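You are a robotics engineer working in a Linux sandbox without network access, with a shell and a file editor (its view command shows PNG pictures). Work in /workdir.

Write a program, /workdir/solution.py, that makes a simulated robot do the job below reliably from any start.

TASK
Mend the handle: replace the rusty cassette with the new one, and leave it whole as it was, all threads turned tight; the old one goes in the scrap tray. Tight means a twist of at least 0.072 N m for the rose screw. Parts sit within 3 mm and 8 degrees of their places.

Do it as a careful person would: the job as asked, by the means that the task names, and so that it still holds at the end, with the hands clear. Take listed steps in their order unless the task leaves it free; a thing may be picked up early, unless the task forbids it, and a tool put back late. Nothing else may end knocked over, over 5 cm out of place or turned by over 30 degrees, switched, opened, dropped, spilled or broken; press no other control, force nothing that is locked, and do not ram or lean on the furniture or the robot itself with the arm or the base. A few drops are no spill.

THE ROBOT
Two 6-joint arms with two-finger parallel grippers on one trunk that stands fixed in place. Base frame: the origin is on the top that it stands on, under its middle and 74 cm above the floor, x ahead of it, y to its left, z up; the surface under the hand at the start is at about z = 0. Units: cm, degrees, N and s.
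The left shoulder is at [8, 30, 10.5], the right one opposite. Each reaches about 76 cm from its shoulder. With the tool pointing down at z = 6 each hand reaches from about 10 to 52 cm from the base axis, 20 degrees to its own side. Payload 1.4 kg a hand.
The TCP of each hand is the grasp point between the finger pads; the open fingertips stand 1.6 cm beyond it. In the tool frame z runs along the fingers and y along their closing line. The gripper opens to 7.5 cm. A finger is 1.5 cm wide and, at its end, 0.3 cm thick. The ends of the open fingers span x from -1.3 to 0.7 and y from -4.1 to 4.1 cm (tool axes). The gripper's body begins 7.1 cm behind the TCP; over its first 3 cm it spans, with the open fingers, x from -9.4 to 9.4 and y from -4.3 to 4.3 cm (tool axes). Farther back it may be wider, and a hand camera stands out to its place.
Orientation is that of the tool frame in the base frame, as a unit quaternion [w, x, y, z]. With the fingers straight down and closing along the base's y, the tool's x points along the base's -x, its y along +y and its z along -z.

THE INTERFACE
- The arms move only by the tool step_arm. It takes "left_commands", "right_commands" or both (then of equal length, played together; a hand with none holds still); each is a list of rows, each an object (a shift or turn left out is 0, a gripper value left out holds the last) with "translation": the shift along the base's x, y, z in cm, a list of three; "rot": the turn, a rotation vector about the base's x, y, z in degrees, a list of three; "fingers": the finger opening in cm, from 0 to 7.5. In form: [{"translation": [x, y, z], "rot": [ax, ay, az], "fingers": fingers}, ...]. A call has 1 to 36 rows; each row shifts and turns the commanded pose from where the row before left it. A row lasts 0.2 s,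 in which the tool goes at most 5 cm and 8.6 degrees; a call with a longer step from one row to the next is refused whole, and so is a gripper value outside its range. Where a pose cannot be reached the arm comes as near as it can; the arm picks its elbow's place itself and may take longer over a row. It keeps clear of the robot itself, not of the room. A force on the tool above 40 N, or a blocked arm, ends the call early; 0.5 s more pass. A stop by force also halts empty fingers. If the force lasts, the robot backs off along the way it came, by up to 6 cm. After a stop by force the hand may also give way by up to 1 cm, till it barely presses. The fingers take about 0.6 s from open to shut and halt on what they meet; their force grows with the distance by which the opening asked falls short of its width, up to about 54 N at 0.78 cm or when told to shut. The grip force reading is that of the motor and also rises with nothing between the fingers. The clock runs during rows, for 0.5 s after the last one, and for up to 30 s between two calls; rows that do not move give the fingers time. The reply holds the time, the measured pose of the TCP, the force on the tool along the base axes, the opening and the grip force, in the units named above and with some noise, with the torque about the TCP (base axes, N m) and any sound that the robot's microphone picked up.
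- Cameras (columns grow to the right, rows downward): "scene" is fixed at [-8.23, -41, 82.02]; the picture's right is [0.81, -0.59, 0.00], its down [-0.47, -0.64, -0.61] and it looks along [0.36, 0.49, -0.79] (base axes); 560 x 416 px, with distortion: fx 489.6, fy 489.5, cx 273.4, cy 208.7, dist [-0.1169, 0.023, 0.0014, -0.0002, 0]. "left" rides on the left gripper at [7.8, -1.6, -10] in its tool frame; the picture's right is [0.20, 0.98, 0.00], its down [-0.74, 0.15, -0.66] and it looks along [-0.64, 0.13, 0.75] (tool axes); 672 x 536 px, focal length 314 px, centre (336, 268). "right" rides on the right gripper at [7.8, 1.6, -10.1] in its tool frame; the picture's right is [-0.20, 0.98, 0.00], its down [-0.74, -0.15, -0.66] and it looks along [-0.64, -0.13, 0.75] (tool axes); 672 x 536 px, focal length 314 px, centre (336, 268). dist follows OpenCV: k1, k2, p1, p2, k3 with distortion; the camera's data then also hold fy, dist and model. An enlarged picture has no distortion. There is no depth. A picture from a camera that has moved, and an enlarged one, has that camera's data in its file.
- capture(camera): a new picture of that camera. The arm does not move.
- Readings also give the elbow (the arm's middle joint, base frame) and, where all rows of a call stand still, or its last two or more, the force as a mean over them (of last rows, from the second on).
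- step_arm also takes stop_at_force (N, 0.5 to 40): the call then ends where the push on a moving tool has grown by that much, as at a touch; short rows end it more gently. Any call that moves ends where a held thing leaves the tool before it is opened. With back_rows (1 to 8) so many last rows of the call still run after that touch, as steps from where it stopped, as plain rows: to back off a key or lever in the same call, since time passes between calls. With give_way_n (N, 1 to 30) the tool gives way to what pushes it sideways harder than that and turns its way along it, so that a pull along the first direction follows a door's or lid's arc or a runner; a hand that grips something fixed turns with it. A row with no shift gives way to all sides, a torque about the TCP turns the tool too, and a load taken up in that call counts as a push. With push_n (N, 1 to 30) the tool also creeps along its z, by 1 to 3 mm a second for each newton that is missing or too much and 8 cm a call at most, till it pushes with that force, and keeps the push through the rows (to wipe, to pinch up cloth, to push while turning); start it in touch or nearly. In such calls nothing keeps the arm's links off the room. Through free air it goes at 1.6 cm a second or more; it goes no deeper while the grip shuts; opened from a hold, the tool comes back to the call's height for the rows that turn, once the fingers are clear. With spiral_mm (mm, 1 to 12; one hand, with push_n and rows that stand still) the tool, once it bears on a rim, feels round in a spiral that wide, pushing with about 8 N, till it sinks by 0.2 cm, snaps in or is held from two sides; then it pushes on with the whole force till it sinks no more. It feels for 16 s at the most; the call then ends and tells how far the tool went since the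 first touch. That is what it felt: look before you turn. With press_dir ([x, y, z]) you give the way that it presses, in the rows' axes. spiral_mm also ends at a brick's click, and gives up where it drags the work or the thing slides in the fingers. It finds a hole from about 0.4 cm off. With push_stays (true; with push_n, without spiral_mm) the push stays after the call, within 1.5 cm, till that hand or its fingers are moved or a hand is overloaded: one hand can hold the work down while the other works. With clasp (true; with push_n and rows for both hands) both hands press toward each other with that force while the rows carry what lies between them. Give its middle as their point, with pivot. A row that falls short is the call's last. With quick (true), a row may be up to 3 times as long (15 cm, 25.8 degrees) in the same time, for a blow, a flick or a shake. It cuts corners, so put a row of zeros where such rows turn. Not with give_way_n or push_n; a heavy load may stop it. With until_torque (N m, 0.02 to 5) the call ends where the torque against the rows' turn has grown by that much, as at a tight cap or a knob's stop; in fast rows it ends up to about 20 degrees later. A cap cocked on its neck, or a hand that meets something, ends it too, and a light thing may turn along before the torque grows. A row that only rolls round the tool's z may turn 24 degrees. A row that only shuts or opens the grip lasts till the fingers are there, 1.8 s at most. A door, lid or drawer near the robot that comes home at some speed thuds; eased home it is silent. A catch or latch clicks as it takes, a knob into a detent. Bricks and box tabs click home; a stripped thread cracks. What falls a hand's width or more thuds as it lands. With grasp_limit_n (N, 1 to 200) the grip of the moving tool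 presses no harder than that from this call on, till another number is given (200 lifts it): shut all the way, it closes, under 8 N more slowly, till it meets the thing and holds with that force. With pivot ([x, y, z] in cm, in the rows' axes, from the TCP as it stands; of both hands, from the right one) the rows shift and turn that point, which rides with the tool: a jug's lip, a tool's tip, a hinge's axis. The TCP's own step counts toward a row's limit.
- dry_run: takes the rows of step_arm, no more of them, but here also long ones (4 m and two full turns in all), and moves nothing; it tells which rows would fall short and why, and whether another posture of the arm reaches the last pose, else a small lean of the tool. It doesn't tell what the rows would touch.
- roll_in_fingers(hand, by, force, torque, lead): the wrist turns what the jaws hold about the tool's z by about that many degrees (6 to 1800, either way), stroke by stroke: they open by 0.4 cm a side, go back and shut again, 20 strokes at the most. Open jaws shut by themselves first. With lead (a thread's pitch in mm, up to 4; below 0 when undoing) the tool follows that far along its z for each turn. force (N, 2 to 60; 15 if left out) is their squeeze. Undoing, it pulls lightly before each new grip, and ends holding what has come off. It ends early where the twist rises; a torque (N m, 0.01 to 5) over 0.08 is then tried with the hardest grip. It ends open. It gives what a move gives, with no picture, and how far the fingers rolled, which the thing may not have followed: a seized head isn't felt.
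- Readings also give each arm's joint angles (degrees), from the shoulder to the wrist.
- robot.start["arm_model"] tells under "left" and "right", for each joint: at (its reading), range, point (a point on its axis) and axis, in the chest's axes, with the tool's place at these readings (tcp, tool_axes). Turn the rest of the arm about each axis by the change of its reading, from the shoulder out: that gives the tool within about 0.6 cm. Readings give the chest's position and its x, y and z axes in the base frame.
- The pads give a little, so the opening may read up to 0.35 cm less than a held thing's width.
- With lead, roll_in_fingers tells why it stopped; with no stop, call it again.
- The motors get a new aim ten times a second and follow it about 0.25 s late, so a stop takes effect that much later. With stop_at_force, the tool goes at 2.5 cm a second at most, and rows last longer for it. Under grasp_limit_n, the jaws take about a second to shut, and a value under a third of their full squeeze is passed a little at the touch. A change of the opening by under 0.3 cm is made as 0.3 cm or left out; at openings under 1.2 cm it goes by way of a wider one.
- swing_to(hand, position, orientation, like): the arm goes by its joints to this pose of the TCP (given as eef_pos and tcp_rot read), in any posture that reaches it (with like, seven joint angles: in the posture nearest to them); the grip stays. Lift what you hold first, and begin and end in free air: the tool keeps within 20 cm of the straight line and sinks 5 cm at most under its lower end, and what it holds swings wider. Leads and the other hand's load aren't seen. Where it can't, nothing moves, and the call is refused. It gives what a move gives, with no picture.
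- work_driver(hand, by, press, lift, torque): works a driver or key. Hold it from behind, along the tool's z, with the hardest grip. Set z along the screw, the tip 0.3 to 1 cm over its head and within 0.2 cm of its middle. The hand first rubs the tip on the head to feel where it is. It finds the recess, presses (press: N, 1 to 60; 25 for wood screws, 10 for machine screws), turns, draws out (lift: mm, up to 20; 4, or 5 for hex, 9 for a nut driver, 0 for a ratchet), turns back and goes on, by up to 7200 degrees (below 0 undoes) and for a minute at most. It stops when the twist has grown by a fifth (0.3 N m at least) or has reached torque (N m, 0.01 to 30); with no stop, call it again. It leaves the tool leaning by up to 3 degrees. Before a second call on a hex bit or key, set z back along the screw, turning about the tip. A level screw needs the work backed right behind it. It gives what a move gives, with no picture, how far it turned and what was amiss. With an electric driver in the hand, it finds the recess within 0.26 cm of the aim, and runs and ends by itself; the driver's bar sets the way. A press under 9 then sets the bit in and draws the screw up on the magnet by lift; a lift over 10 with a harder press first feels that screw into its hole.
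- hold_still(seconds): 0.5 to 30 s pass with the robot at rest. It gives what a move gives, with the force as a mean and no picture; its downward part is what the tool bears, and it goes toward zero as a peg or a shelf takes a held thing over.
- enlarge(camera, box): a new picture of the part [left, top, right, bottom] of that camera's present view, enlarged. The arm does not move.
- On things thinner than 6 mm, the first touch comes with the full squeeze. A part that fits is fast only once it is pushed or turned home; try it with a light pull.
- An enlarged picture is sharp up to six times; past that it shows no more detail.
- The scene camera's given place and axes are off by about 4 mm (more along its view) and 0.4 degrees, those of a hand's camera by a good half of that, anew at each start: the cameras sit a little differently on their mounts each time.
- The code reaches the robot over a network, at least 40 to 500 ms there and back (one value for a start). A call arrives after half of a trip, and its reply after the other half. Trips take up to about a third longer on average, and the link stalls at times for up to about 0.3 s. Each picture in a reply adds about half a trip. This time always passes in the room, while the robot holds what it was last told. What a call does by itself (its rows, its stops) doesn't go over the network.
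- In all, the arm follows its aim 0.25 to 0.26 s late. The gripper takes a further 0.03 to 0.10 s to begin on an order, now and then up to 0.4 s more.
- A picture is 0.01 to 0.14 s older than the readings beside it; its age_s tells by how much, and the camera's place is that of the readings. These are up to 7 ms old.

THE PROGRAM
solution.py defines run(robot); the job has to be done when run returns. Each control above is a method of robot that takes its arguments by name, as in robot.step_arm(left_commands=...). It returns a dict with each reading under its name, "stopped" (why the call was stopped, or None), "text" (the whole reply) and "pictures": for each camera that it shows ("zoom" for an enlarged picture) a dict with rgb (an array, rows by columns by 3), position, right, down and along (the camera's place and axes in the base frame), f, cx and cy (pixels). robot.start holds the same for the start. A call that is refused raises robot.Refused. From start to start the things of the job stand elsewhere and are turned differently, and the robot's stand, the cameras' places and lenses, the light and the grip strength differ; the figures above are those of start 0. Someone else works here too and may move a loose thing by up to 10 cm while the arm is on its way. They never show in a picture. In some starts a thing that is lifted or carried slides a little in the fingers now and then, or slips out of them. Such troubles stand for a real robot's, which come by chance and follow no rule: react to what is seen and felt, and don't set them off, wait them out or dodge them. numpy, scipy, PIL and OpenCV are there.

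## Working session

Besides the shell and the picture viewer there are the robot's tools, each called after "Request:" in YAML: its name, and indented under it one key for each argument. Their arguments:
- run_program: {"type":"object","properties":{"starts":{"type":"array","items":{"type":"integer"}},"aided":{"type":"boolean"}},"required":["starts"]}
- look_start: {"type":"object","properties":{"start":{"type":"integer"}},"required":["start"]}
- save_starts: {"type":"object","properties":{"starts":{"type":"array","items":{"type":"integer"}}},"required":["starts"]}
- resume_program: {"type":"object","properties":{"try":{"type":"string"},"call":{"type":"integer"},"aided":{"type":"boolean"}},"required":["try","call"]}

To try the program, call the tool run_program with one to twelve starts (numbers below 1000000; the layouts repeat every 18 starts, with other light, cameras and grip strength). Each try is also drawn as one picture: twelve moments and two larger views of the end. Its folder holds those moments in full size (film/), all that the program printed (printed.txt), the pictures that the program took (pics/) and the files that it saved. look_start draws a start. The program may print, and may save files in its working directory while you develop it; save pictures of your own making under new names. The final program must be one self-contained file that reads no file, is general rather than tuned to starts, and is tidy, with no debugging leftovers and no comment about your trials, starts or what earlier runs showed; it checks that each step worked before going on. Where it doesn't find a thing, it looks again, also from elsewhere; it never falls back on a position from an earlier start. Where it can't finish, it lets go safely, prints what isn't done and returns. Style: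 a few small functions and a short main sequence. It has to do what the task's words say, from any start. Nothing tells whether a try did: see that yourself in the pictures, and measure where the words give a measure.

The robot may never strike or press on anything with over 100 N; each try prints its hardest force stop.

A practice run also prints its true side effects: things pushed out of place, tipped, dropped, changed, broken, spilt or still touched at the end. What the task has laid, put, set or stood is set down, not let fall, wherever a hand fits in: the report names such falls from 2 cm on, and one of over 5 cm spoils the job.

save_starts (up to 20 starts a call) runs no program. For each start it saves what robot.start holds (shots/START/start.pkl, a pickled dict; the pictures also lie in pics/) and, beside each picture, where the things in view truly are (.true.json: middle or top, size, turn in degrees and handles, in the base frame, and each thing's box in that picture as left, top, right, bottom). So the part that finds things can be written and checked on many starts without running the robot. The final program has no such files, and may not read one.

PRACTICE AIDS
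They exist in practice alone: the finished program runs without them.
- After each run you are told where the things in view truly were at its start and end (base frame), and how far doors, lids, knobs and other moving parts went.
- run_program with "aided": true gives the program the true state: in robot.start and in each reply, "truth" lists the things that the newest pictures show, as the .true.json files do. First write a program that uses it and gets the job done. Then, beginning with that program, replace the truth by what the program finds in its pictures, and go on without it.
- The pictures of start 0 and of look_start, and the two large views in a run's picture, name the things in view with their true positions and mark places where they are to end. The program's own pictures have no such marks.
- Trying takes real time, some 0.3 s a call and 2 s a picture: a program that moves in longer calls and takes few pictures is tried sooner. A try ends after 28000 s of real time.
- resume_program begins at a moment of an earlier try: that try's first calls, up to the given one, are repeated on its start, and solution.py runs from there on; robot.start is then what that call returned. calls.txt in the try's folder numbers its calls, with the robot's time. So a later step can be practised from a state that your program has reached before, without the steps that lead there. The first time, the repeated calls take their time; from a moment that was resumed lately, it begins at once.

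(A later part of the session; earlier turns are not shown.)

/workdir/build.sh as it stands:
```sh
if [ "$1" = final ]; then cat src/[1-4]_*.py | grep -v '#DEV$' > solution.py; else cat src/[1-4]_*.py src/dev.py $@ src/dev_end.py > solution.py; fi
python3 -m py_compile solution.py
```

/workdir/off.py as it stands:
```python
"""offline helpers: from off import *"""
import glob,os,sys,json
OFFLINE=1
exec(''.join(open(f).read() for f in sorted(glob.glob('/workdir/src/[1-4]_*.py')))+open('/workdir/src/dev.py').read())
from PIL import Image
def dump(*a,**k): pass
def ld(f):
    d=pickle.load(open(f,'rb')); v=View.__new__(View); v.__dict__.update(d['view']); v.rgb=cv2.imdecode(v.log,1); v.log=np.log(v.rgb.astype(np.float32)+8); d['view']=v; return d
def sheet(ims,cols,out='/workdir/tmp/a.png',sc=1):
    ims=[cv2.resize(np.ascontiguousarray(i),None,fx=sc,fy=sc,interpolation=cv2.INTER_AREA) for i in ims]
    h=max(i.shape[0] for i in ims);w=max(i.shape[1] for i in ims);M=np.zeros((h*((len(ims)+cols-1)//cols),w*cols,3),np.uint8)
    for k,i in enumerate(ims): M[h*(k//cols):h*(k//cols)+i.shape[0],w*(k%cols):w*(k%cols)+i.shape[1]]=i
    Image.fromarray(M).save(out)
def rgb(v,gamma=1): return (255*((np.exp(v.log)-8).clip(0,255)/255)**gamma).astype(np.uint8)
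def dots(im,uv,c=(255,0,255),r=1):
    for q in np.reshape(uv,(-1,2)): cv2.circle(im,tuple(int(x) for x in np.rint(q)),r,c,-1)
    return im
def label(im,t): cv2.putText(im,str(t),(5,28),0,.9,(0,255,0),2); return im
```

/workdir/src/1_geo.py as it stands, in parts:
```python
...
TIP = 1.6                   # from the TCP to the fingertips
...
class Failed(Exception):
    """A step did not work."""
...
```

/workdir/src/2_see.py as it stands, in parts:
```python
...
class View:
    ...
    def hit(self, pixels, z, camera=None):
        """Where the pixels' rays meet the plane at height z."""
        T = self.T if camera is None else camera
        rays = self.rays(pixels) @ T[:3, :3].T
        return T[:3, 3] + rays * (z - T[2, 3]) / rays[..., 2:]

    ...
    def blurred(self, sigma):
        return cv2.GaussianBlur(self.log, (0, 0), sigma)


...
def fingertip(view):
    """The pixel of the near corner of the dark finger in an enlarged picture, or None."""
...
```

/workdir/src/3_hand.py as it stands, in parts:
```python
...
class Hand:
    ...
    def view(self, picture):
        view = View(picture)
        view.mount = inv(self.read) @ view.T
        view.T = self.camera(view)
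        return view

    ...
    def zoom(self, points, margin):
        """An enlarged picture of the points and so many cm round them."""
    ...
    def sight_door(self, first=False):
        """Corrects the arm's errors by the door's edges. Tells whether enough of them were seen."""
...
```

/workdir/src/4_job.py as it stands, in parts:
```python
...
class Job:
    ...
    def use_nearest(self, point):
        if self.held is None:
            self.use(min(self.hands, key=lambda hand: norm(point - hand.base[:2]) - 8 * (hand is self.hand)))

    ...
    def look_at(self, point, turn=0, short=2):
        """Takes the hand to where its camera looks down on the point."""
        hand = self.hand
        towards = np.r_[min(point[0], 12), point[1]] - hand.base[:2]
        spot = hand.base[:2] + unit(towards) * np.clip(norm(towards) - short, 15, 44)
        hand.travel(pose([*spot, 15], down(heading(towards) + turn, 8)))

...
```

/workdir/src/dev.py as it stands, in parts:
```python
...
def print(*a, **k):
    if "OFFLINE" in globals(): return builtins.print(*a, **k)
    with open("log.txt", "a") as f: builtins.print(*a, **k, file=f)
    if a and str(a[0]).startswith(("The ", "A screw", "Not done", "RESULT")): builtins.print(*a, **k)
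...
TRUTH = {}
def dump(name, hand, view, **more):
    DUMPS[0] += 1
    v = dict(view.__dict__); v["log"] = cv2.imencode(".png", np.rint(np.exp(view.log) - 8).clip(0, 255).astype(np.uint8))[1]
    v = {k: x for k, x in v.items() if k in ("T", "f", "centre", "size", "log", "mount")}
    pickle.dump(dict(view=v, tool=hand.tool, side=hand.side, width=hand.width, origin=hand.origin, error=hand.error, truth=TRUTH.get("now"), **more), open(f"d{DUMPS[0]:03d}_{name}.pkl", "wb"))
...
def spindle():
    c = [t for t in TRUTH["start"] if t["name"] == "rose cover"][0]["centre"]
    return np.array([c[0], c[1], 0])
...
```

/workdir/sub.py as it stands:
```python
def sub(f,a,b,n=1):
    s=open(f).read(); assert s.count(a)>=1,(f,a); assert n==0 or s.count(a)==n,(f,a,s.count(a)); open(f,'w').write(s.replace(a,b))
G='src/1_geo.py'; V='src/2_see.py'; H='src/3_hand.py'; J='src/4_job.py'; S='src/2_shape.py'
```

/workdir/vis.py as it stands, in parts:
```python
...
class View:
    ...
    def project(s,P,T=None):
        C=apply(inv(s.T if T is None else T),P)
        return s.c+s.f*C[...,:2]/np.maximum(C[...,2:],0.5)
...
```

```bash
cd /workdir; sed -n '/def fingertip/,$p' src/2_see.py; ls runs/098_start283/d0[01]*tip.pkl; ls runs/098_start278/d*.pkl | sed -n '30,50p' | xargs -n1 basename | tr '\n' ' '; python3 - <<'E'
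from off import *
ims=[]
for f in sorted(glob.glob('runs/098_start283/d*_tip.pkl')):
    x=ld(f); im=rgb(x['view']).copy(); p=fingertip(x['view'])
    if p is not None: dots(im,p,r=6)
    ims.append(label(im,os.path.basename(f)[1:4]+x['side']))
sheet(ims,5,sc=.42)
E
```

```text
def fingertip(view):
    """The pixel of the near corner of the dark finger in an enlarged picture, or None."""
    red = view.blurred(1.5)[..., 0]
    finger, ground = np.percentile(red, [8, 60])
    labels, _ = ndimage.label(red < .35 * finger + .65 * ground)
    if not labels[-1].any():
        return None
    rows, columns = np.nonzero(labels == np.bincount(labels[-1][labels[-1] > 0]).argmax())
    points = view.hit(np.c_[columns, rows], TIP, view.mount)
    front = points[:, 0].max()
    if not .3 < np.ptp(points[points[:, 0] > front - .4, 1]) < .85:
        return None
    return view.project([front, points[points[:, 0] > front - .06, 1].mean(), TIP], view.mount)


runs/098_start283/d001_tip.pkl
runs/098_start283/d002_tip.pkl
runs/098_start283/d003_tip.pkl
runs/098_start283/d004_tip.pkl
runs/098_start283/d005_tip.pkl
runs/098_start283/d006_tip.pkl
runs/098_start283/d007_tip.pkl
runs/098_start283/d008_tip.pkl
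runs/098_start283/d009_tip.pkl
runs/098_start283/d010_tip.pkl
d030_held.pkl d031_locate.pkl d032_wide.pkl d033_locate.pkl d034_locate.pkl d035_held.pkl d036_held.pkl d037_held.pkl d038_held.pkl d039_last.pkl d040_down.pkl d041_locate.pkl d042_heads.pkl d043_locate.pkl d044_held.pkl d045_held.pkl d046_locate.pkl d047_wide.pkl d048_locate.pkl d049_locate.pkl d050_locate.pkl 
```

View /workdir/tmp/a.png

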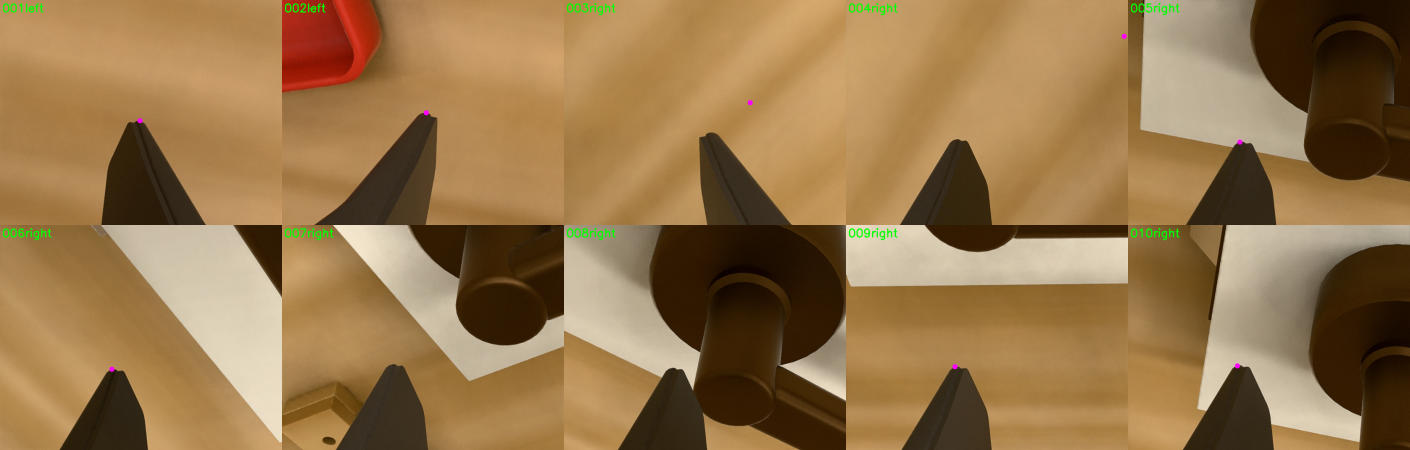

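```bash
cd /workdir; cat > t42.py <<'E'
from off import *
import collections
old=fingertip
def new(view):
    red = view.blurred(1.5)[..., 0]
    finger, ground = np.percentile(red[len(red) * 4 // 5:], 8), np.percentile(red, 60)
    labels, _ = ndimage.label(red < .35 * finger + .65 * ground)
    if not labels[-1].any() or ground - finger < .5:
        return None
    rows, columns = np.nonzero(labels == np.bincount(labels[-1][labels[-1] > 0]).argmax())
    points = view.hit(np.c_[columns, rows], TIP, view.mount)
    front = points[:, 0].max()
    if not .3 < np.ptp(points[points[:, 0] > front - .4, 1]) < .85:
        return None
    new.c=ground-finger
    return view.project([front, points[points[:, 0] > front - .06, 1].mean(), TIP], view.mount)
R=[]
for f in sorted(glob.glob('runs/0[6-9]*/d*_tip.pkl')):
    x=ld(f); v=x['view']; r=[]
    for g in (old,new):
        p=g(v)
        if p is None: r.append([np.nan]*2); continue
        q=v.hit(np.array([p]),TIP,v.mount)[0]; r.append([q[0]-.57,q[1]-np.sign(q[1])*(x['width']/2+.15)])
    R.append((f,x['side'],np.sign(q[1]),np.array(r),getattr(new,'c',0)))
A=np.array([r[3] for r in R]); print(len(R),np.isnan(A[:,:,0]).sum(0),np.nanstd(A,0),np.nanmean(A,0),np.percentile([r[4] for r in R],[0,5,50]))
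print('diff',np.nanpercentile(norm(A[:,0]-A[:,1],axis=1),[50,95,99,100]))
by=collections.defaultdict(list)
for f,s,sg,r,c in R: by[f.split('/')[1],s].append((sg,r))
for k,l in by.items():
    for j in (0,1):
        a=np.array([r[j] for _,r in l]); a=a[~np.isnan(a[:,0])]
        if len(a)<2 or np.ptp(a,axis=0).max()>.3: print(k,j,a.round(2).tolist())
E
OMP_NUM_THREADS=1 python3 t42.py
```

```text
296 [40 28] [[0.27 0.39]
 [0.21 0.23]] [[-0.03  0.01]
 [-0.07 -0.  ]] [0.91 0.96 1.17]
diff [0.   0.01 2.28 3.82]
('060_start224', 'right') 0 [[-0.4, -0.52], [-0.47, -0.03]]
('060_start224', 'right') 1 [[-0.4, -0.08], [-0.4, -0.52], [-0.47, -0.03]]
('060_start225', 'left') 0 [[0.03, 0.22], [2.36, 1.99], [-0.01, -0.05]]
('060_start226', 'left') 0 [[-0.16, 0.2], [-0.15, -0.16]]
('060_start226', 'left') 1 [[-0.16, 0.2], [-0.15, -0.16]]
('060_start234', 'left') 0 [[-0.09, 0.28], [-0.02, -0.04]]
('060_start234', 'left') 1 [[-0.1, 0.28], [-0.03, -0.04]]
('060_start235', 'right') 0 [[0.01, 0.19], [0.02, -0.13]]
('060_start235', 'right') 1 [[0.01, 0.19], [0.02, -0.13]]
('091_start243', 'left') 0 [[-0.5, 0.18], [-0.51, -0.15]]
('091_start243', 'left') 1 [[-0.52, 0.18], [-0.52, -0.13], [-0.51, -0.14]]
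('091_start245', 'left') 0 [[0.09, 0.43], [0.11, -0.02]]
('091_start245', 'left') 1 [[0.09, 0.44], [0.1, -0.02]]
('091_start248', 'left') 0 [[-0.08, 0.35], [-0.06, -0.04]]
('091_start248', 'left') 1 [[-0.08, 0.35], [-0.06, -0.04]]
('093_start255', 'right') 0 [[-0.09, -0.22], [0.03, 0.17]]
('093_start255', 'right') 1 [[-0.09, -0.22], [0.03, 0.17]]
('093_start256', 'left') 0 [[0.62, -2.08], [-0.49, 0.22], [-0.45, 0.05]]
('093_start261', 'left') 0 [[-0.39, 0.18], [-0.39, -0.15]]
('093_start261', 'left') 1 [[-0.39, 0.18], [-0.4, -0.15], [-0.39, -0.15]]
('094_start262', 'right') 0 [[-0.16, -0.03], [-0.19, -0.37]]
('094_start262', 'right') 1 [[-0.16, -0.03], [-0.19, -0.37]]
('094_start265', 'right') 0 [[-0.25, -0.13], [-1.42, -2.61], [-0.21, -0.32]]
('094_start265', 'right') 1 [[-0.23, -0.34], [-0.25, -0.13], [-1.42, -2.62], [-0.21, -0.32]]
('094_start268', 'left') 0 [[-0.17, 0.14], [-0.2, -0.26]]
('094_start268', 'left') 1 [[-0.17, 0.14], [-0.2, -0.26]]
('094_start268', 'right') 0 [[0.07, 0.09], [0.06, -0.37]]
('094_start268', 'right') 1 [[0.07, 0.09], [0.06, -0.37]]
('094_start271', 'right') 0 [[-0.08, 0.11], [-0.1, -0.24]]
('094_start271', 'right') 1 [[-0.08, 0.11], [-0.11, -0.24]]
('098_start274', 'left') 0 [[0.03, 0.12], [0.91, -2.02], [-0.01, -0.03]]
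('098_start275', 'left') 0 [[-0.26, 0.12], [-0.23, -0.25]]
('098_start275', 'left') 1 [[-0.27, 0.13], [-0.23, -0.25]]
('098_start276', 'left') 0 [[0.04, 0.13], [0.07, -0.24]]
('098_start276', 'left') 1 [[0.04, 0.13], [0.06, -0.24]]
('098_start282', 'left') 0 [[-0.22, 0.2], [-0.23, -0.18]]
('098_start282', 'left') 1 [[-0.22, 0.2], [-0.23, -0.18]]
('098_start283', 'right') 0 [[0.05, 0.73], [1.05, 3.42], [-0.43, -0.11], [-0.49, -0.12], [-0.43, -0.12], [-0.42, -0.1]]
('098_start284', 'left') 0 [[-0.05, 0.21], [-0.03, -0.09]]
```

```bash
cd /workdir; python3 - <<'E'
from off import *
ims=[]
for n in (38,39,40,41,42,43,44,45,46,48,49,51):
    f=glob.glob(f'runs/098_start278/d{n:03d}_*.pkl')[0]
    x=ld(f); ims.append(label(rgb(x['view']).copy(),os.path.basename(f)[1:-4]))
sheet(ims,4,out='tmp/b.png',sc=.55)
E
awk '/=== STEP 11/{f=1} f' runs/098_start278/log.txt | sed -n 18,42p | cut -c1-170
```

```text
   turn 4 read [0.17 0.24 2.04] bend [ 0.13  0.1   0.05  0.18 -0.23  0.15] turn [-0.64  0.79 -0.05] [1.8 1.1 0.1]
   turn 4 read [0.22 0.27 1.9 ] bend [ 0.1   0.08  0.01  0.2  -0.22  0.12] turn [-0.21  0.14  0.1 ] [ 1.1 -1.1 -0.1]
   turn 4 read [0.2  0.25 1.83] bend [ 0.14  0.1   0.03  0.19 -0.25  0.15] turn [-0.31  0.15  0.07] [1.2 0.1 0.2]
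   turn 4 read [0.22 0.28 1.81] bend [ 0.12  0.11  0.03  0.19 -0.21  0.09] turn [ 0.06 -0.06 -0.23] [ 1.7 -0.1 -0.7]
   see plate [-0.19 -0.13  6.31] -179 -> [ 0.   -0.02 -0.  ] [-0.   0.1 -0. ] 0.84 | err None 
   own [-0.02  0.  ] [-0.04  0.02] yaw 0.4 amiss 0.92
   lowered [ 1.7  1.2 -0.2] [ 0.21  0.21 -0.01] [-0.27  0.38  0.11]
   turn 4 read [0.21 0.21 1.14] bend [ 0.17  0.12  0.05  0.22 -0.22  0.15] turn [ 0.05 -0.16 -0.26] [ 1.7  1.2 -0.2]
   see plate [-0.21 -0.2   5.64] -179 -> [-0.01  0.04 -0.02] [-0.1 -0.   0. ] 0.81 | err None 
   stop: stopped in row 2 (left hand): the force on the tool changed by as much as was as [-0.14 -0.05  6.43]
   lowered [-1.1  0.4 -0.9] [0.23 0.33 0.06] [-0.26  0.28  0.11]
   see plate [0.  0.  4.5] -180 -> [-0.09 -0.07  0.06] [-0.1  0.2  0. ] 0.89 | err None 
   door left 4 of 4 0.6 [-0.01 -0.02 -0.01] [-0.01  0.    0.1 ]
HEADS 6.2 [array([-0.49, -0.18,  0.  ]), array([0.03, 0.  , 0.  ])]
The plate: a screw has missed its thread.
PLAN plate left yaw -165 lean 0 644.6 call 354
   door left 3 of 3 2.6 [-0.    0.01 -0.12] [-0.07 -0.02  0.16]
   see plate [-0.09 -0.07  4.56] -180 -> [0.09 0.1  0.07] [-0.2 -0.2  0. ] 0.86 | err None 
   lowered [ 0.1 -0.3 -0.1] [-0.12 -0.1  -0.04] [ 0.26 -0.04 -0.07]
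   gripped 4.86 [ 0.37 -0.24  0.03] [ 0.03 -0.02  0.  ]
   see plate [0.04 0.05 4.64] -180 -> [-0.11 -0.    0.04] [ 0.1  0.1 -0. ] 0.71 | err None 
   turn 2 read [0.16 0.23 0.01] bend [ 0.09  0.03 -0.2   0.18 -0.15  0.19] turn [0.08 0.48 0.  ] [ 0.7  1.9 -0.3]
   turn 2 read [0.16 0.2  0.03] bend [ 0.08  0.04 -0.25  0.19 -0.15  0.16] turn [-0.15  0.34  0.02] [ 1.   1.3 -1.6]
   turn 3 read [0.19 0.22 0.01] bend [ 0.23  0.11 -0.15  0.37 -0.11  0.16] turn [-0.61 -0.2  -0.22] [-0.1  3.  -1.4]
   turn 2 read [0.16 0.21 0.02] bend [ 0.07  0.05 -0.27  0.24 -0.15  0.16] turn [ 0.27  0.28 -0.32] [ 1.  -1.   0.1]
```

View /workdir/tmp/b.png

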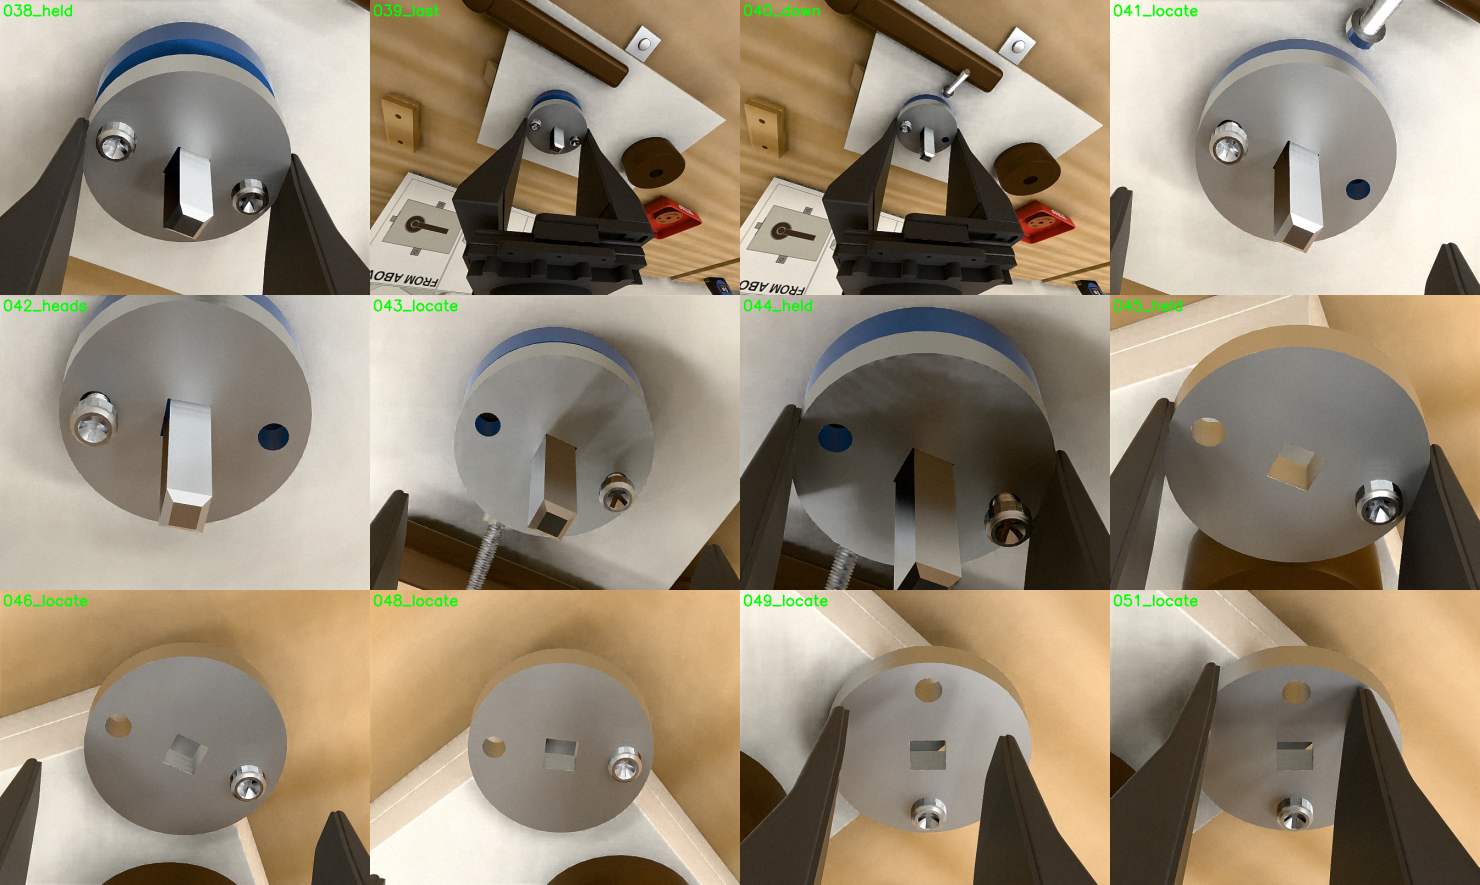

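```bash
cd /workdir; python3 - <<'E'
from sub import *
sub(V,'''    finger, ground = np.percentile(red, [8, 60])
''','''    finger, ground = np.percentile(red[len(red) * 4 // 5:], 8), np.percentile(red, 60)
''')
sub(V,"    if not labels[-1].any():\n","    if ground - finger < .5 or not labels[-1].any():\n")
E
cat > x12.py <<'E'
_put = Job.put
DROPPED = []
def put(job, part, place):
    if part is job.plate and not DROPPED:
        DROPPED.append(1); hand = job.hand
        rng = np.random.default_rng(int(job.robot.start["left_eef_pos"][0] * 1000 + job.origin[1] * 77 + job.robot.start["right_joint angles"][3] * 10) % 1000)
        step = hand.step
        def cut(rows, **o):
            k = int(rng.integers(3, max(4, min(len(rows) - 1, 13))))
            rows = [dict(r) for r in rows[:k + 1]]; rows[k - 1]["fingers"] = 6.2
            print("DROP at row", k); step(rows + [{}] * 3); hand.aim = hand.read
            return False
        hand.step = cut
        try: return _put(job, part, place)
        finally: del hand.step
    return _put(job, part, place)
Job.put = put
def loose():
    return [(np.round(np.array(t["centre"]) - spindle(), 1).tolist(), t["tilt"], t["yaw"], t["foot_top_z"]) for t in TRUTH["now"] if t["name"] in ("rose screw", "rose plate")]
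def gather(job):
    seen = {}
    for point in ([0, 4.5], [0, -6], [0, 15], [-10, 0], [10, 0], [-10, 12], [10, 12]):
        job.use_nearest(np.array(point)); job.look_at(point); job.hand.sight_door()
        view = job.hand.wide; dump("around", job.hand, view, parts=[p.T for p in job.parts])
        for t in [t for t in TRUTH["now"] if t["name"] == "rose screw"]:
            c = np.array(t["centre"]) - spindle(); key = tuple(c.round(0))
            if seen.get(key, 0) < 2:
                seen[key] = seen.get(key, 0) + 1
                dump("loose", job.hand, job.hand.zoom(c, 2.7), thing=t)
                if seen[key] == 1: print("RESULT screw", c.round(1), t["tilt"], t["yaw"], t["foot_top_z"])
_mp = Job.mount_plate
def mount_plate(job):
    def g(job): gather(job); raise Failed("data")
    global EXPERIMENT
    EXPERIMENT = g
    _mp(job)
Job.mount_plate = mount_plate
E
sh build.sh x12.py; cat src/2_see.py | sed -n 1,135p; sed -n 50,110p src/1_geo.py
```

```text
# ---------------------------------------------------------------- pictures

class View:
    """A picture with its camera's pose T; log holds the colours' logarithms."""

    def __init__(self, picture):
        u, _, vt = np.linalg.svd(np.transpose([picture["right"], picture["down"], picture["along"]]))
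        self.T = pose(picture["position"], u @ vt)
        self.f, self.centre = picture["f"], np.array([picture["cx"], picture["cy"]]) - .5
        rgb = np.ascontiguousarray(picture["rgb"])
        if picture.get("dist") is not None:
            K = np.array([[self.f, 0, self.centre[0]], [0, picture["fy"], self.centre[1]], [0, 0, 1]])
            rgb = cv2.undistort(rgb, K, np.array(picture["dist"], float))
        self.size = np.array(rgb.shape[1::-1])
        self.log = np.log(rgb.astype(np.float32) + 8)

    def project(self, points, camera=None):
        c = apply(inv(self.T if camera is None else camera), points)
        return self.centre + self.f * c[..., :2] / np.maximum(c[..., 2:], .5)

    def rays(self, pixels):
        xy = (np.asarray(pixels, float) - self.centre) / self.f
        return np.concatenate([xy, np.ones_like(xy[..., :1])], -1)

    def hit(self, pixels, z, camera=None):
        """Where the pixels' rays meet the plane at height z."""
        T = self.T if camera is None else camera
        rays = self.rays(pixels) @ T[:3, :3].T
        return T[:3, 3] + rays * (z - T[2, 3]) / rays[..., 2:]

    def shows(self, pixels, margin=3):
        return np.all((pixels > margin) & (pixels < self.size - 1 - margin), axis=-1)

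    def scale(self, point):
        """Pixels a cm at the point."""
        return self.f / max(apply(inv(self.T), point)[2], 1)

    def blurred(self, sigma):
        return cv2.GaussianBlur(self.log, (0, 0), sigma)


def sample(image, pixels):
    return np.concatenate([cv2.remap(image, rows, None, cv2.INTER_LINEAR, borderMode=cv2.BORDER_REPLICATE)
                           for rows in np.array_split(pixels.astype(np.float32), len(pixels) // 30000 + 1)])


def placed(points, places):
    """The points at each of the places (x, y, z, yaw)."""
    turned = (points[:, 0] + 1j * points[:, 1]) * np.exp(1j * np.radians(places[:, 3:]))
    return np.stack([turned.real, turned.imag, 0 * turned.real + points[:, 2]], -1) + places[:, None, :3]


def mean_at(view, image, points, places, unseen):
    """For each place, the image's mean over the points."""
    pixels = view.project(placed(points, places))
    return np.where(view.shows(pixels), sample(image, pixels), unseen).mean(1)


def match_door(view, places):
    """The place that best shows a white slab with a dark brown handle on it and none round it."""
    image = view.blurred(1)
    pale, light = image[..., 2] - image[..., 0], image[..., 1]
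    bright = light > np.percentile(light, 60) - .7
    wood, white = np.percentile(pale[bright], [20, 97])
    slab = np.clip((pale - wood) / (white - wood) * 3 - 1, 0, 1).astype(np.float32) * bright
    brown = (~bright & (pale < (wood + white) / 2)).astype(np.float32)
    table = (1 - slab) * np.where(bright, 1, .5).astype(np.float32)
    points = grid(np.arange(-8, 8.1, 2), np.linspace(-7, 16, 12), [DOOR_TOP])
    within = outside(points, -7, 7, -6, 15) == 0
    handle = np.r_[grid([-1.5, 0, 1.5], [-1.5, 0, 1.5], [6.1]), grid([0], np.arange(11), [9.8])]
    score = (mean_at(view, slab, points[within], places, .4) + mean_at(view, table, points[~within], places, .5)
             + .7 * mean_at(view, brown, handle, places, .2))
    return flat(*places[score.argmax()])


def door_edges(view, reach):
    """The edges of the door's top, each as (number, two rays through it, its doubt in pixels)."""
    image = view.blurred(.8)
    pixels = view.project(grid(np.linspace(-5, 5, 15), np.linspace(-4, 13, 21), [DOOR_TOP]))
    pixels = pixels[view.shows(pixels)]
    if len(pixels) < 10:
        return []
    colours = sample(image, pixels[None])[0]
    white = np.median(colours[colours[:, 2] >= np.percentile(colours[:, 2], 90) - .2], axis=0)
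    edges = []
    for k in range(4):
        a, b = DOOR[k], DOOR[(k + 1) % 4]
        points = np.linspace(a, b, 100)[2:-2]
        points = points[view.shows(view.project(points), -reach / 2)]
        pixels = view.project(points)
        if len(points) < 12 or norm(pixels[-1] - pixels[0]) < 30:
            continue
        normal = unit(pixels[-1] - pixels[0])[::-1] * [1, -1]
        normal *= np.sign(normal @ (view.project(points[0] + np.cross(b - a, [0, 0, .01])) - pixels[0]))
        face = np.mean((view.project(points - [0, 0, DOOR_TOP]) - pixels) @ normal)
        found = white_edge(view, image, white, pixels[0], pixels[-1], normal, reach, face > 4)
        if found is not None:
            edges.append((k, unit(view.rays(found)), .3 if face < 0 else 3 if face < 5 else .6))
    return edges


def white_edge(view, image, white, start, end, normal, reach, innermost):
    """Two pixels on the straight line near start-end at which the white ends, or None."""
    count = int(norm(end - start) / 3)
    base, offsets, each = np.linspace(start, end, count), np.arange(-reach - 6, reach + 7), np.arange(count)
    pixels = base[:, None] + offsets[:, None] * normal
    profile = sample(image, pixels)
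    drop = -np.gradient(profile[..., 1:].mean(-1), axis=1)
    inner, outer = np.roll(profile, 3, 1), np.roll(profile, -4, 1)
    votes = (np.clip(drop / .03, 0, 1) * view.shows(pixels) * (outer[..., 0] > inner[..., 0] - .8)
             * (abs(inner[..., 2] - inner[..., 0] - white[2] + white[0]) < .13) * (inner[..., 2] > white[2] - .6))
    ends = grid(*[np.arange(2 * reach + 1) + 6] * 2)
    lines = np.rint(np.linspace(ends[:, 0], ends[:, 1], count).T).astype(int)
    score = (votes * (1 + drop))[each, lines].sum(1)
    best, rivals = score.argmax(), score * np.all(ends < ends[score.argmax()] - 3, axis=1)
    if innermost and rivals.max() > score[best] / 2:
        best = rivals.argmax()
    near = lines[best][:, None] + np.arange(-2, 3)
    peak = near[each, drop[each[:, None], near].argmax(1)]
    before, at, after = (drop[each, peak + i] for i in (-1, 0, 1))
    offset = offsets[peak] + (before - after) / 2 / np.minimum(before - 2 * at + after, -1e-6)
    good = (votes[each, peak] > .4) & (at >= before) & (at >= after)
    for tolerance in (1.5, 1, .7, .7):
        if good.sum() < max(10, count / 6):
            return None
        line = np.polyfit(each[good], offset[good], 1)
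        good &= abs(np.polyval(line, each) - offset) < tolerance
    along = each[good].mean() + each[good].std() * np.array([-1, 1])
    return start + np.outer(along / (count - 1), end - start) + np.outer(np.polyval(line, along), normal)


def edge_misfit(camera, edges):
    return np.concatenate([rays @ camera[:3, :3].T @ unit(np.cross(DOOR[k] - camera[:3, 3], DOOR[(k + 1) % 4] - DOOR[k]))
                           * 314 / doubt for k, rays, doubt in edges])

    T = np.eye(4)
    T[:3, :3], T[:3, 3] = R, p
    return T


def flat(x, y, z, yaw=0):
    return pose([x, y, z], rot([0, 0, yaw]))


def nudge(x):
    return pose(x[:3], rot(x[3:6]))


def about(point, vector):
    R = rot(vector)
    return pose(point - R @ point, R)


def raised(T, dz):
    return pose([0, 0, dz]) @ T


def down(yaw, lean=0):
    """Fingers down, the camera looking toward yaw, and the fingers leaning that way."""
    return rot([0, 0, yaw]) @ rot([0, -lean, 0]) @ np.diag([-1.0, 1, -1])


def apply(T, points):
    return np.asarray(points, float) @ T[:3, :3].T + T[:3, 3]


def unit(v):
    return v / np.maximum(norm(v, axis=-1, keepdims=True), 1e-9)


def wrap(angle, period=360):
    return (angle + period / 2) % period - period / 2


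def heading(v):
    return np.degrees(np.arctan2(v[1], v[0]))


def yaw_of(T):
    return heading(T[:, 1]) - 90


def tilt_of(T):
    return np.degrees(np.arccos(np.clip(T[2, 2], -1, 1)))


def grid(*axes):
    return np.stack(np.meshgrid(*axes, indexing="ij"), -1).reshape(-1, len(axes))


def outside(points, x0, x1, y0, y1):
    """How far the points lie outside a rectangle, seen from above."""
    x, y = points[..., 0], points[..., 1]
    return np.hypot(x - np.clip(x, x0, x1), y - np.clip(y, y0, y1))
```

Request:
run_program:
  starts: [286,287,288,289,290,291,292,293,294,295,296,297]
  aided: true

```text
start 286: the program ran to its end; ended at 671 s after 415 calls; force stops 0; side effects: none; picture: runs/099_start286/film.png
truly, at the start (base frame, cm): new cassette middle [38.4, -22.4, 0.5], turned 113.0 degrees; rose cover middle [33.0, 2.5, 4.8], turned -90.0 degrees; door lever middle [33.0, 7.4, 8.1], turned -90.0 degrees; handle scrap top [49.2, 31.5, 0.4], turned -104.0 degrees; scrap tray middle [49.2, 31.5, 1.1], turned -104.0 degrees; cross screwdriver middle [20.4, 26.7, 1.5], turned -63.0 degrees; door handle leaflet middle [60.8, -1.0, 13.3], turned -98.0 degrees
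truly, at the end (base frame, cm): rose plate middle [32.7, 4.7, 5.8], turned -85.0 degrees; rose screw middle [32.3, 6.0, 4.4], turned 29.0 degrees; rose screw middle [33.9, 14.2, 3.8], turned 92.0 degrees; rose cover middle [29.0, 9.5, 4.8], turned -121.0 degrees; door lever middle [27.6, -0.5, 2.8], turned -90.0 degrees; rusty cassette middle [33.0, 2.5, 4.0], turned -90.0 degrees; handle scrap top [49.2, 31.5, 0.4], turned -104.0 degrees; cross screwdriver middle [20.4, 26.7, 1.5], turned -63.0 degrees; scrap tray middle [49.2, 31.5, 1.1], turned -104.0 degrees
The plate: the left hand was stopped on its way.
Not done, as the plate cannot be found: lift off the plate, scrap the rusty cassette, fit the new cassette, fit the plate, tighten the first screw, tighten the second screw, press on the cover, press on the lever.
RESULT ended 671.2

start 287: the program ran to its end; ended at 757 s after 418 calls; force stops 0; side effects: none; picture: runs/099_start287/film.png
truly, at the start (base frame, cm): new cassette middle [27.1, -38.9, 0.5], turned 119.0 degrees; rose cover middle [33.0, -17.5, 4.8], turned -90.0 degrees; door lever middle [33.0, -12.6, 8.1], turned -90.0 degrees; handle scrap top [50.7, 11.6, 0.4], turned -58.0 degrees; door handle leaflet middle [61.9, -22.7, 13.3], turned -106.0 degrees; scrap tray middle [50.7, 11.6, 1.1], turned -58.0 degrees
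truly, at the end (base frame, cm): new cassette middle [33.0, -17.5, 4.0], turned 90.0 degrees; rose plate middle [26.5, -3.0, 3.9], turned -45.0 degrees; rose screw middle [25.2, -1.8, 3.3], turned 8.0 degrees; rose screw middle [27.7, -4.5, 5.0], turned -29.0 degrees; rose cover middle [29.0, -10.5, 4.8], turned -60.0 degrees; door lever middle [27.2, -20.7, 2.8], turned -90.0 degrees; rusty cassette middle [49.8, 12.1, 0.9], turned -59.0 degrees; handle scrap top [50.7, 11.6, 0.4], turned -58.0 degrees; door handle leaflet middle [61.9, -22.7, 13.3], turned -106.0 degrees
The plate: the right hand was stopped on its way.
Not done, as the screws do not hang rightly in the plate: fit the plate, tighten the first screw, tighten the second screw, press on the cover, press on the lever.
RESULT ended 756.8

start 288: the program ran to its end; ended at 733 s after 396 calls; force stops 0; side effects: none; picture: runs/099_start288/film.png
truly, at the start (base frame, cm): new cassette middle [25.3, -23.7, 0.5], turned 161.0 degrees; rose cover middle [23.0, -12.5, 4.8], turned -90.0 degrees; door lever middle [23.0, -7.6, 8.1], turned -90.0 degrees; handle scrap top [33.6, 15.8, 0.4], turned -76.0 degrees; scrap tray middle [33.6, 15.8, 1.1], turned -76.0 degrees; door handle leaflet middle [54.1, 4.1, 13.3], turned -96.0 degrees; cross screwdriver middle [12.7, 7.0, 1.5], turned -109.0 degrees
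truly, at the end (base frame, cm): rose plate middle [29.6, 2.0, 3.9], turned -45.0 degrees; rose screw middle [28.3, 3.2, 3.3], turned 61.0 degrees; rose screw middle [31.0, 1.7, 4.6], turned 172.0 degrees; door lever middle [17.5, -15.5, 2.8], turned -90.0 degrees; rusty cassette middle [32.8, 16.3, 0.9], turned -60.0 degrees; scrap tray middle [33.6, 15.8, 1.1], turned -76.0 degrees; cross screwdriver middle [12.7, 7.0, 1.5], turned -109.0 degrees
The plate: the right hand was stopped on its way.
Not done, as the screws do not hang rightly in the plate: fit the plate, tighten the first screw, tighten the second screw, press on the cover, press on the lever.
RESULT ended 732.8

start 289: the program ran to its end; ended at 568 s after 353 calls; force stops 0; side effects: none; picture: runs/099_start289/film.png
truly, at the start (base frame, cm): new cassette middle [22.5, -20.5, 0.5], turned 69.0 degrees; rose cover middle [28.0, -2.5, 4.8], turned -90.0 degrees; door lever middle [28.0, 2.4, 8.1], turned -90.0 degrees; handle scrap top [38.5, 27.8, 0.4], turned -76.0 degrees; scrap tray middle [38.5, 27.8, 1.1], turned -76.0 degrees; cross screwdriver middle [19.6, 22.6, 1.5], turned -113.0 degrees; door handle leaflet middle [57.5, -4.6, 13.3], turned -97.0 degrees
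truly, at the end (base frame, cm): new cassette middle [22.5, -20.5, 0.5], turned 69.0 degrees; rose plate middle [28.7, 2.2, 4.4], turned -58.0 degrees; rose screw middle [28.1, 4.1, 4.8], turned 127.0 degrees; rose screw middle [34.3, 1.9, 3.8], turned -27.0 degrees; rose cover middle [23.9, 4.5, 4.8], turned -89.0 degrees; door lever middle [22.5, -5.5, 2.8], turned -90.0 degrees; rusty cassette middle [28.0, -2.5, 4.0], turned -90.0 degrees; handle scrap top [38.5, 27.8, 0.4], turned -76.0 degrees; cross screwdriver middle [19.6, 22.6, 1.5], turned -113.0 degrees; scrap tray middle [38.5, 27.8, 1.1], turned -76.0 degrees
The plate: the left hand was stopped on its way.
The plate: no hand can take it where it has to go.
The plate: it is not where it was.
The plate: it is not where it was.
The plate: it is not where it was.
The plate: it is not where it was.
The plate: it is not where it was.
The plate: it is not where it was.
The plate: it is not where it was.
The plate: it is not where it was.
Not done, as the plate could not be moved: lift off the plate, scrap the rusty cassette, fit the new cassette, fit the plate, tighten the first screw, tighten the second screw, press on the cover, press on the lever.
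RESULT ended 568.1

start 290: the program ran to its end; ended at 834 s after 416 calls; force stops 0; side effects: none; picture: runs/099_start290/film.png
truly, at the start (base frame, cm): new cassette middle [36.4, -33.1, 0.5], turned 167.0 degrees; rose cover middle [33.0, -22.5, 4.8], turned -90.0 degrees; door lever middle [33.0, -17.6, 8.1], turned -90.0 degrees; cross screwdriver middle [32.1, 7.4, 1.5], turned -118.0 degrees; door handle leaflet middle [67.3, -19.7, 13.3], turned -91.0 degrees; scrap tray middle [49.9, 2.8, 1.1], turned -82.0 degrees
truly, at the end (base frame, cm): new cassette middle [33.0, -22.5, 4.0], turned -90.0 degrees; rose plate middle [33.0, -22.5, 4.9], turned -91.0 degrees; rose screw middle [33.0, -20.7, 4.7], turned -78.0 degrees; rose screw middle [33.0, -24.3, 4.7], turned -50.0 degrees; rose cover middle [29.0, -15.5, 4.8], turned -60.0 degrees; door lever middle [27.4, -25.6, 2.8], turned -90.0 degrees; rusty cassette middle [49.4, 2.4, 0.9], turned -60.0 degrees; handle scrap top [49.9, 2.8, 0.4], turned -82.0 degrees; scrap tray middle [49.9, 2.8, 1.1], turned -82.0 degrees; door handle leaflet middle [67.3, -19.7, 13.3], turned -91.0 degrees
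The plate: the right hand was stopped on its way.
RESULT CRASH TypeError('mount_plate.<locals>.g() takes 1 positional argument but 2 were given') 831.5

start 291: the program ran to its end; ended at 650 s after 410 calls; force stops 0; side effects: none; picture: runs/099_start291/film.png
truly, at the start (base frame, cm): new cassette middle [31.5, -44.4, 0.5], turned -88.0 degrees; rose cover middle [23.0, -17.5, 4.8], turned -90.0 degrees; door lever middle [23.0, -12.6, 8.1], turned -90.0 degrees; scrap tray middle [31.2, 17.5, 1.1], turned -98.0 degrees; door handle leaflet middle [53.7, -8.4, 13.3], turned -101.0 degrees; cross screwdriver middle [11.0, 10.6, 1.5], turned -94.0 degrees
truly, at the end (base frame, cm): new cassette middle [23.0, -17.5, 4.0], turned -90.0 degrees; rose plate middle [29.7, -23.1, 3.9], turned 136.0 degrees; rose screw middle [27.0, -21.9, 5.0], turned -133.0 degrees; rose cover middle [19.0, -10.5, 4.8], turned -90.0 degrees; door lever middle [17.3, -20.6, 2.8], turned -90.0 degrees; rusty cassette middle [30.8, 17.9, 0.9], turned -60.0 degrees; handle scrap top [31.2, 17.5, 0.4], turned -98.0 degrees; scrap tray middle [31.2, 17.5, 1.1], turned -98.0 degrees; cross screwdriver middle [11.0, 10.6, 1.5], turned -94.0 degrees
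The plate: the right hand was stopped on its way.
The new cassette: it is not where it was.
Not done, as the screws do not hang rightly in the plate: fit the plate, tighten the first screw, tighten the second screw, press on the cover, press on the lever.
RESULT ended 650.4

start 292: the program ran to its end; ended at 955 s after 625 calls; force stops 0; side effects: none; picture: runs/099_start292/film.png
truly, at the start (base frame, cm): new cassette middle [13.8, -6.8, 0.5], turned -51.0 degrees; rose cover middle [28.0, -2.5, 4.8], turned -90.0 degrees; door lever middle [28.0, 2.4, 8.1], turned -90.0 degrees; handle scrap top [36.3, 20.9, 0.4], turned -111.0 degrees; scrap tray middle [36.3, 20.9, 1.1], turned -111.0 degrees; cross screwdriver middle [21.3, 31.2, 1.5], turned -109.0 degrees; door handle leaflet middle [57.9, 0.4, 13.3], turned -80.0 degrees
truly, at the end (base frame, cm): new cassette middle [28.0, -2.5, 4.0], turned -90.0 degrees; rose plate middle [21.5, 12.0, 3.9], turned -135.0 degrees; rose screw middle [28.6, 14.9, 0.3], turned -155.0 degrees; rose screw middle [20.2, 10.8, 3.3], turned 153.0 degrees; rose cover middle [24.4, 4.4, 4.8], turned -91.0 degrees; door lever middle [33.8, -5.6, 2.8], turned -90.0 degrees; rusty cassette middle [35.5, 21.2, 0.9], turned -120.0 degrees; handle scrap top [36.3, 20.9, 0.4], turned -111.0 degrees; cross screwdriver middle [21.3, 31.2, 1.5], turned -109.0 degrees; scrap tray middle [36.3, 20.9, 1.1], turned -111.0 degrees
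The plate: the left hand was stopped on its way.
Not done, as the screws do not hang rightly in the plate: fit the plate, tighten the first screw, tighten the second screw, press on the cover, press on the lever.
RESULT ended 955.0

start 293: the program ran to its end; ended at 724 s after 436 calls; force stops 0; side effects: none; picture: runs/099_start293/film.png
truly, at the start (base frame, cm): new cassette middle [19.7, -23.1, 0.5], turned -162.0 degrees; rose cover middle [33.0, -7.5, 4.8], turned -90.0 degrees; door lever middle [33.0, -2.6, 8.1], turned -90.0 degrees; handle scrap top [46.1, 24.4, 0.4], turned -105.0 degrees; scrap tray middle [46.1, 24.4, 1.1], turned -105.0 degrees; cross screwdriver middle [20.1, 12.4, 1.5], turned -58.0 degrees; door handle leaflet middle [65.0, -11.7, 13.3], turned -97.0 degrees
truly, at the end (base frame, cm): new cassette middle [33.0, -7.5, 4.0], turned -90.0 degrees; rose plate middle [39.4, -13.0, 3.9], turned -137.0 degrees; rose screw middle [41.0, -12.5, 4.8], turned 6.0 degrees; rose screw middle [38.9, -15.2, 4.5], turned -139.0 degrees; rose cover middle [29.1, -0.5, 4.8], turned -90.0 degrees; door lever middle [27.4, -10.7, 2.8], turned -90.0 degrees; rusty cassette middle [44.9, 24.6, 0.9], turned -30.0 degrees; scrap tray middle [46.1, 24.4, 1.1], turned -105.0 degrees; cross screwdriver middle [20.1, 12.4, 1.5], turned -58.0 degrees
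The plate: the right hand was stopped on its way.
The rusty cassette: the tray has moved.
Not done, as the screws do not hang rightly in the plate: fit the plate, tighten the first screw, tighten the second screw, press on the cover, press on the lever.
RESULT ended 724.0

start 294: the program ran to its end; ended at 799 s after 433 calls; force stops 0; side effects: none; picture: runs/099_start294/film.png
truly, at the start (base frame, cm): new cassette middle [45.7, -30.2, 0.5], turned 122.0 degrees; rose cover middle [33.0, -7.5, 4.8], turned -90.0 degrees; door lever middle [33.0, -2.6, 8.1], turned -90.0 degrees; handle scrap top [47.9, 10.0, 0.4], turned -84.0 degrees; cross screwdriver middle [21.7, 20.5, 1.5], turned -128.0 degrees; scrap tray middle [47.9, 10.0, 1.1], turned -84.0 degrees; door handle leaflet middle [68.7, -3.9, 13.3], turned -92.0 degrees
truly, at the end (base frame, cm): new cassette middle [33.0, -7.5, 4.0], turned 90.0 degrees; rose plate middle [39.4, -12.9, 3.9], turned -45.0 degrees; rose screw middle [49.9, -12.9, 0.7], turned 55.0 degrees; rose screw middle [49.0, -13.1, 0.3], turned 129.0 degrees; rose cover middle [29.0, -0.5, 4.8], turned -90.0 degrees; door lever middle [27.5, -10.4, 2.8], turned -90.0 degrees; rusty cassette middle [47.1, 10.5, 0.9], turned -60.0 degrees; handle scrap top [48.0, 10.0, 0.4], turned -84.0 degrees; cross screwdriver middle [21.7, 20.5, 1.5], turned -128.0 degrees
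The plate: the right hand was stopped on its way.
The new cassette: the right hand was stopped on its way.
The new cassette: the right hand was stopped on its way.
Not done, as the screws do not hang rightly in the plate: fit the plate, tighten the first screw, tighten the second screw, press on the cover, press on the lever.
RESULT ended 799.2

start 295: the program ran to its end; ended at 575 s after 298 calls; force stops 0; side effects: none; picture: runs/099_start295/film.png
truly, at the start (base frame, cm): new cassette middle [17.6, -20.1, 0.5], turned 5.0 degrees; rose cover middle [33.0, -7.5, 4.8], turned -90.0 degrees; door lever middle [33.0, -2.6, 8.1], turned -90.0 degrees; handle scrap top [45.1, 23.2, 0.4], turned -109.0 degrees; scrap tray middle [45.1, 23.2, 1.1], turned -109.0 degrees; cross screwdriver middle [18.9, 16.7, 1.5], turned -115.0 degrees; door handle leaflet middle [64.3, -7.8, 13.3], turned -86.0 degrees
truly, at the end (base frame, cm): new cassette middle [17.6, -20.1, 0.5], turned 5.0 degrees; rose plate middle [33.0, -7.5, 4.9], turned -86.0 degrees; rose cover middle [29.1, -0.6, 4.8], turned -90.0 degrees; door lever middle [27.5, -10.7, 2.8], turned -90.0 degrees; rusty cassette middle [33.0, -7.5, 4.0], turned -87.0 degrees; handle scrap top [45.1, 23.2, 0.4], turned -109.0 degrees; cross screwdriver middle [18.9, 16.7, 1.5], turned -115.0 degrees; scrap tray middle [45.1, 23.2, 1.1], turned -109.0 degrees
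A screw: the fingers have lost the screw.
A screw: the fingers have lost the screw.
A screw: the fingers have lost the screw.
Not done, as a screw could not be turned: undo the second screw, lift off the plate, scrap the rusty cassette, fit the new cassette, fit the plate, tighten the first screw, tighten the second screw, press on the cover, press on the lever.
RESULT ended 575.3

start 296: the program ran to its end; ended at 627 s after 271 calls; force stops 0; side effects: none; picture: runs/099_start296/film.png
truly, at the start (base frame, cm): new cassette middle [29.6, -14.8, 0.5], turned 86.0 degrees; rose cover middle [28.0, -2.5, 4.8], turned -90.0 degrees; door lever middle [28.0, 2.4, 8.1], turned -90.0 degrees; handle scrap top [40.9, 28.2, 0.4], turned -97.0 degrees; scrap tray middle [40.9, 28.2, 1.1], turned -97.0 degrees; cross screwdriver middle [20.7, 29.5, 1.5], turned -122.0 degrees; door handle leaflet middle [61.0, 2.5, 13.3], turned -98.0 degrees
truly, at the end (base frame, cm): new cassette middle [29.6, -14.8, 0.5], turned 86.0 degrees; rose plate middle [28.0, -2.5, 4.9], turned -87.0 degrees; rose screw middle [28.0, -0.7, 4.7], turned -17.0 degrees; rose screw middle [40.0, -3.7, 0.3], turned 90.0 degrees; rose cover middle [24.1, 4.6, 4.8], turned -90.0 degrees; door lever middle [22.4, -5.6, 2.8], turned -90.0 degrees; rusty cassette middle [28.0, -2.5, 4.0], turned -88.0 degrees; handle scrap top [40.9, 28.2, 0.4], turned -97.0 degrees; cross screwdriver middle [20.7, 29.5, 1.5], turned -122.0 degrees; scrap tray middle [40.9, 28.2, 1.1], turned -97.0 degrees
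A screw: the fingers have lost the screw.
A screw: the fingers have lost the screw.
A screw: the fingers have lost the screw.
Not done, as a screw could not be turned: undo the second screw, lift off the plate, scrap the rusty cassette, fit the new cassette, fit the plate, tighten the first screw, tighten the second screw, press on the cover, press on the lever.
RESULT ended 626.7

start 297: the program ran to its end; ended at 765 s after 426 calls; force stops 0; side effects: none; picture: runs/099_start297/film.png
truly, at the start (base frame, cm): rose cover middle [33.0, -7.5, 4.8], turned -90.0 degrees; door lever middle [33.0, -2.6, 8.1], turned -90.0 degrees; handle scrap top [41.6, 19.9, 0.4], turned -116.0 degrees; scrap tray middle [41.6, 19.9, 1.1], turned -116.0 degrees; cross screwdriver middle [26.9, 26.5, 1.5], turned -66.0 degrees; door handle leaflet middle [61.3, 6.0, 13.3], turned -90.0 degrees
truly, at the end (base frame, cm): new cassette middle [33.0, -7.5, 4.0], turned 90.0 degrees; rose plate middle [26.5, 6.9, 3.9], turned 135.0 degrees; rose screw middle [34.9, 11.6, 0.3], turned 171.0 degrees; rose screw middle [31.1, 16.8, 0.3], turned -15.0 degrees; rose cover middle [29.0, -0.5, 4.8], turned -120.0 degrees; door lever middle [38.6, -10.6, 2.8], turned -90.0 degrees; rusty cassette middle [40.6, 20.2, 0.9], turned -60.0 degrees; handle scrap top [41.6, 19.9, 0.4], turned -116.0 degrees; cross screwdriver middle [26.9, 26.5, 1.5], turned -66.0 degrees; scrap tray middle [41.6, 19.9, 1.1], turned -116.0 degrees
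The plate: the left hand was stopped on its way.
The new cassette: it has slid in the fingers.
Not done, as the screws do not hang rightly in the plate: fit the plate, tighten the first screw, tighten the second screw, press on the cover, press on the lever.
RESULT ended 764.7
```

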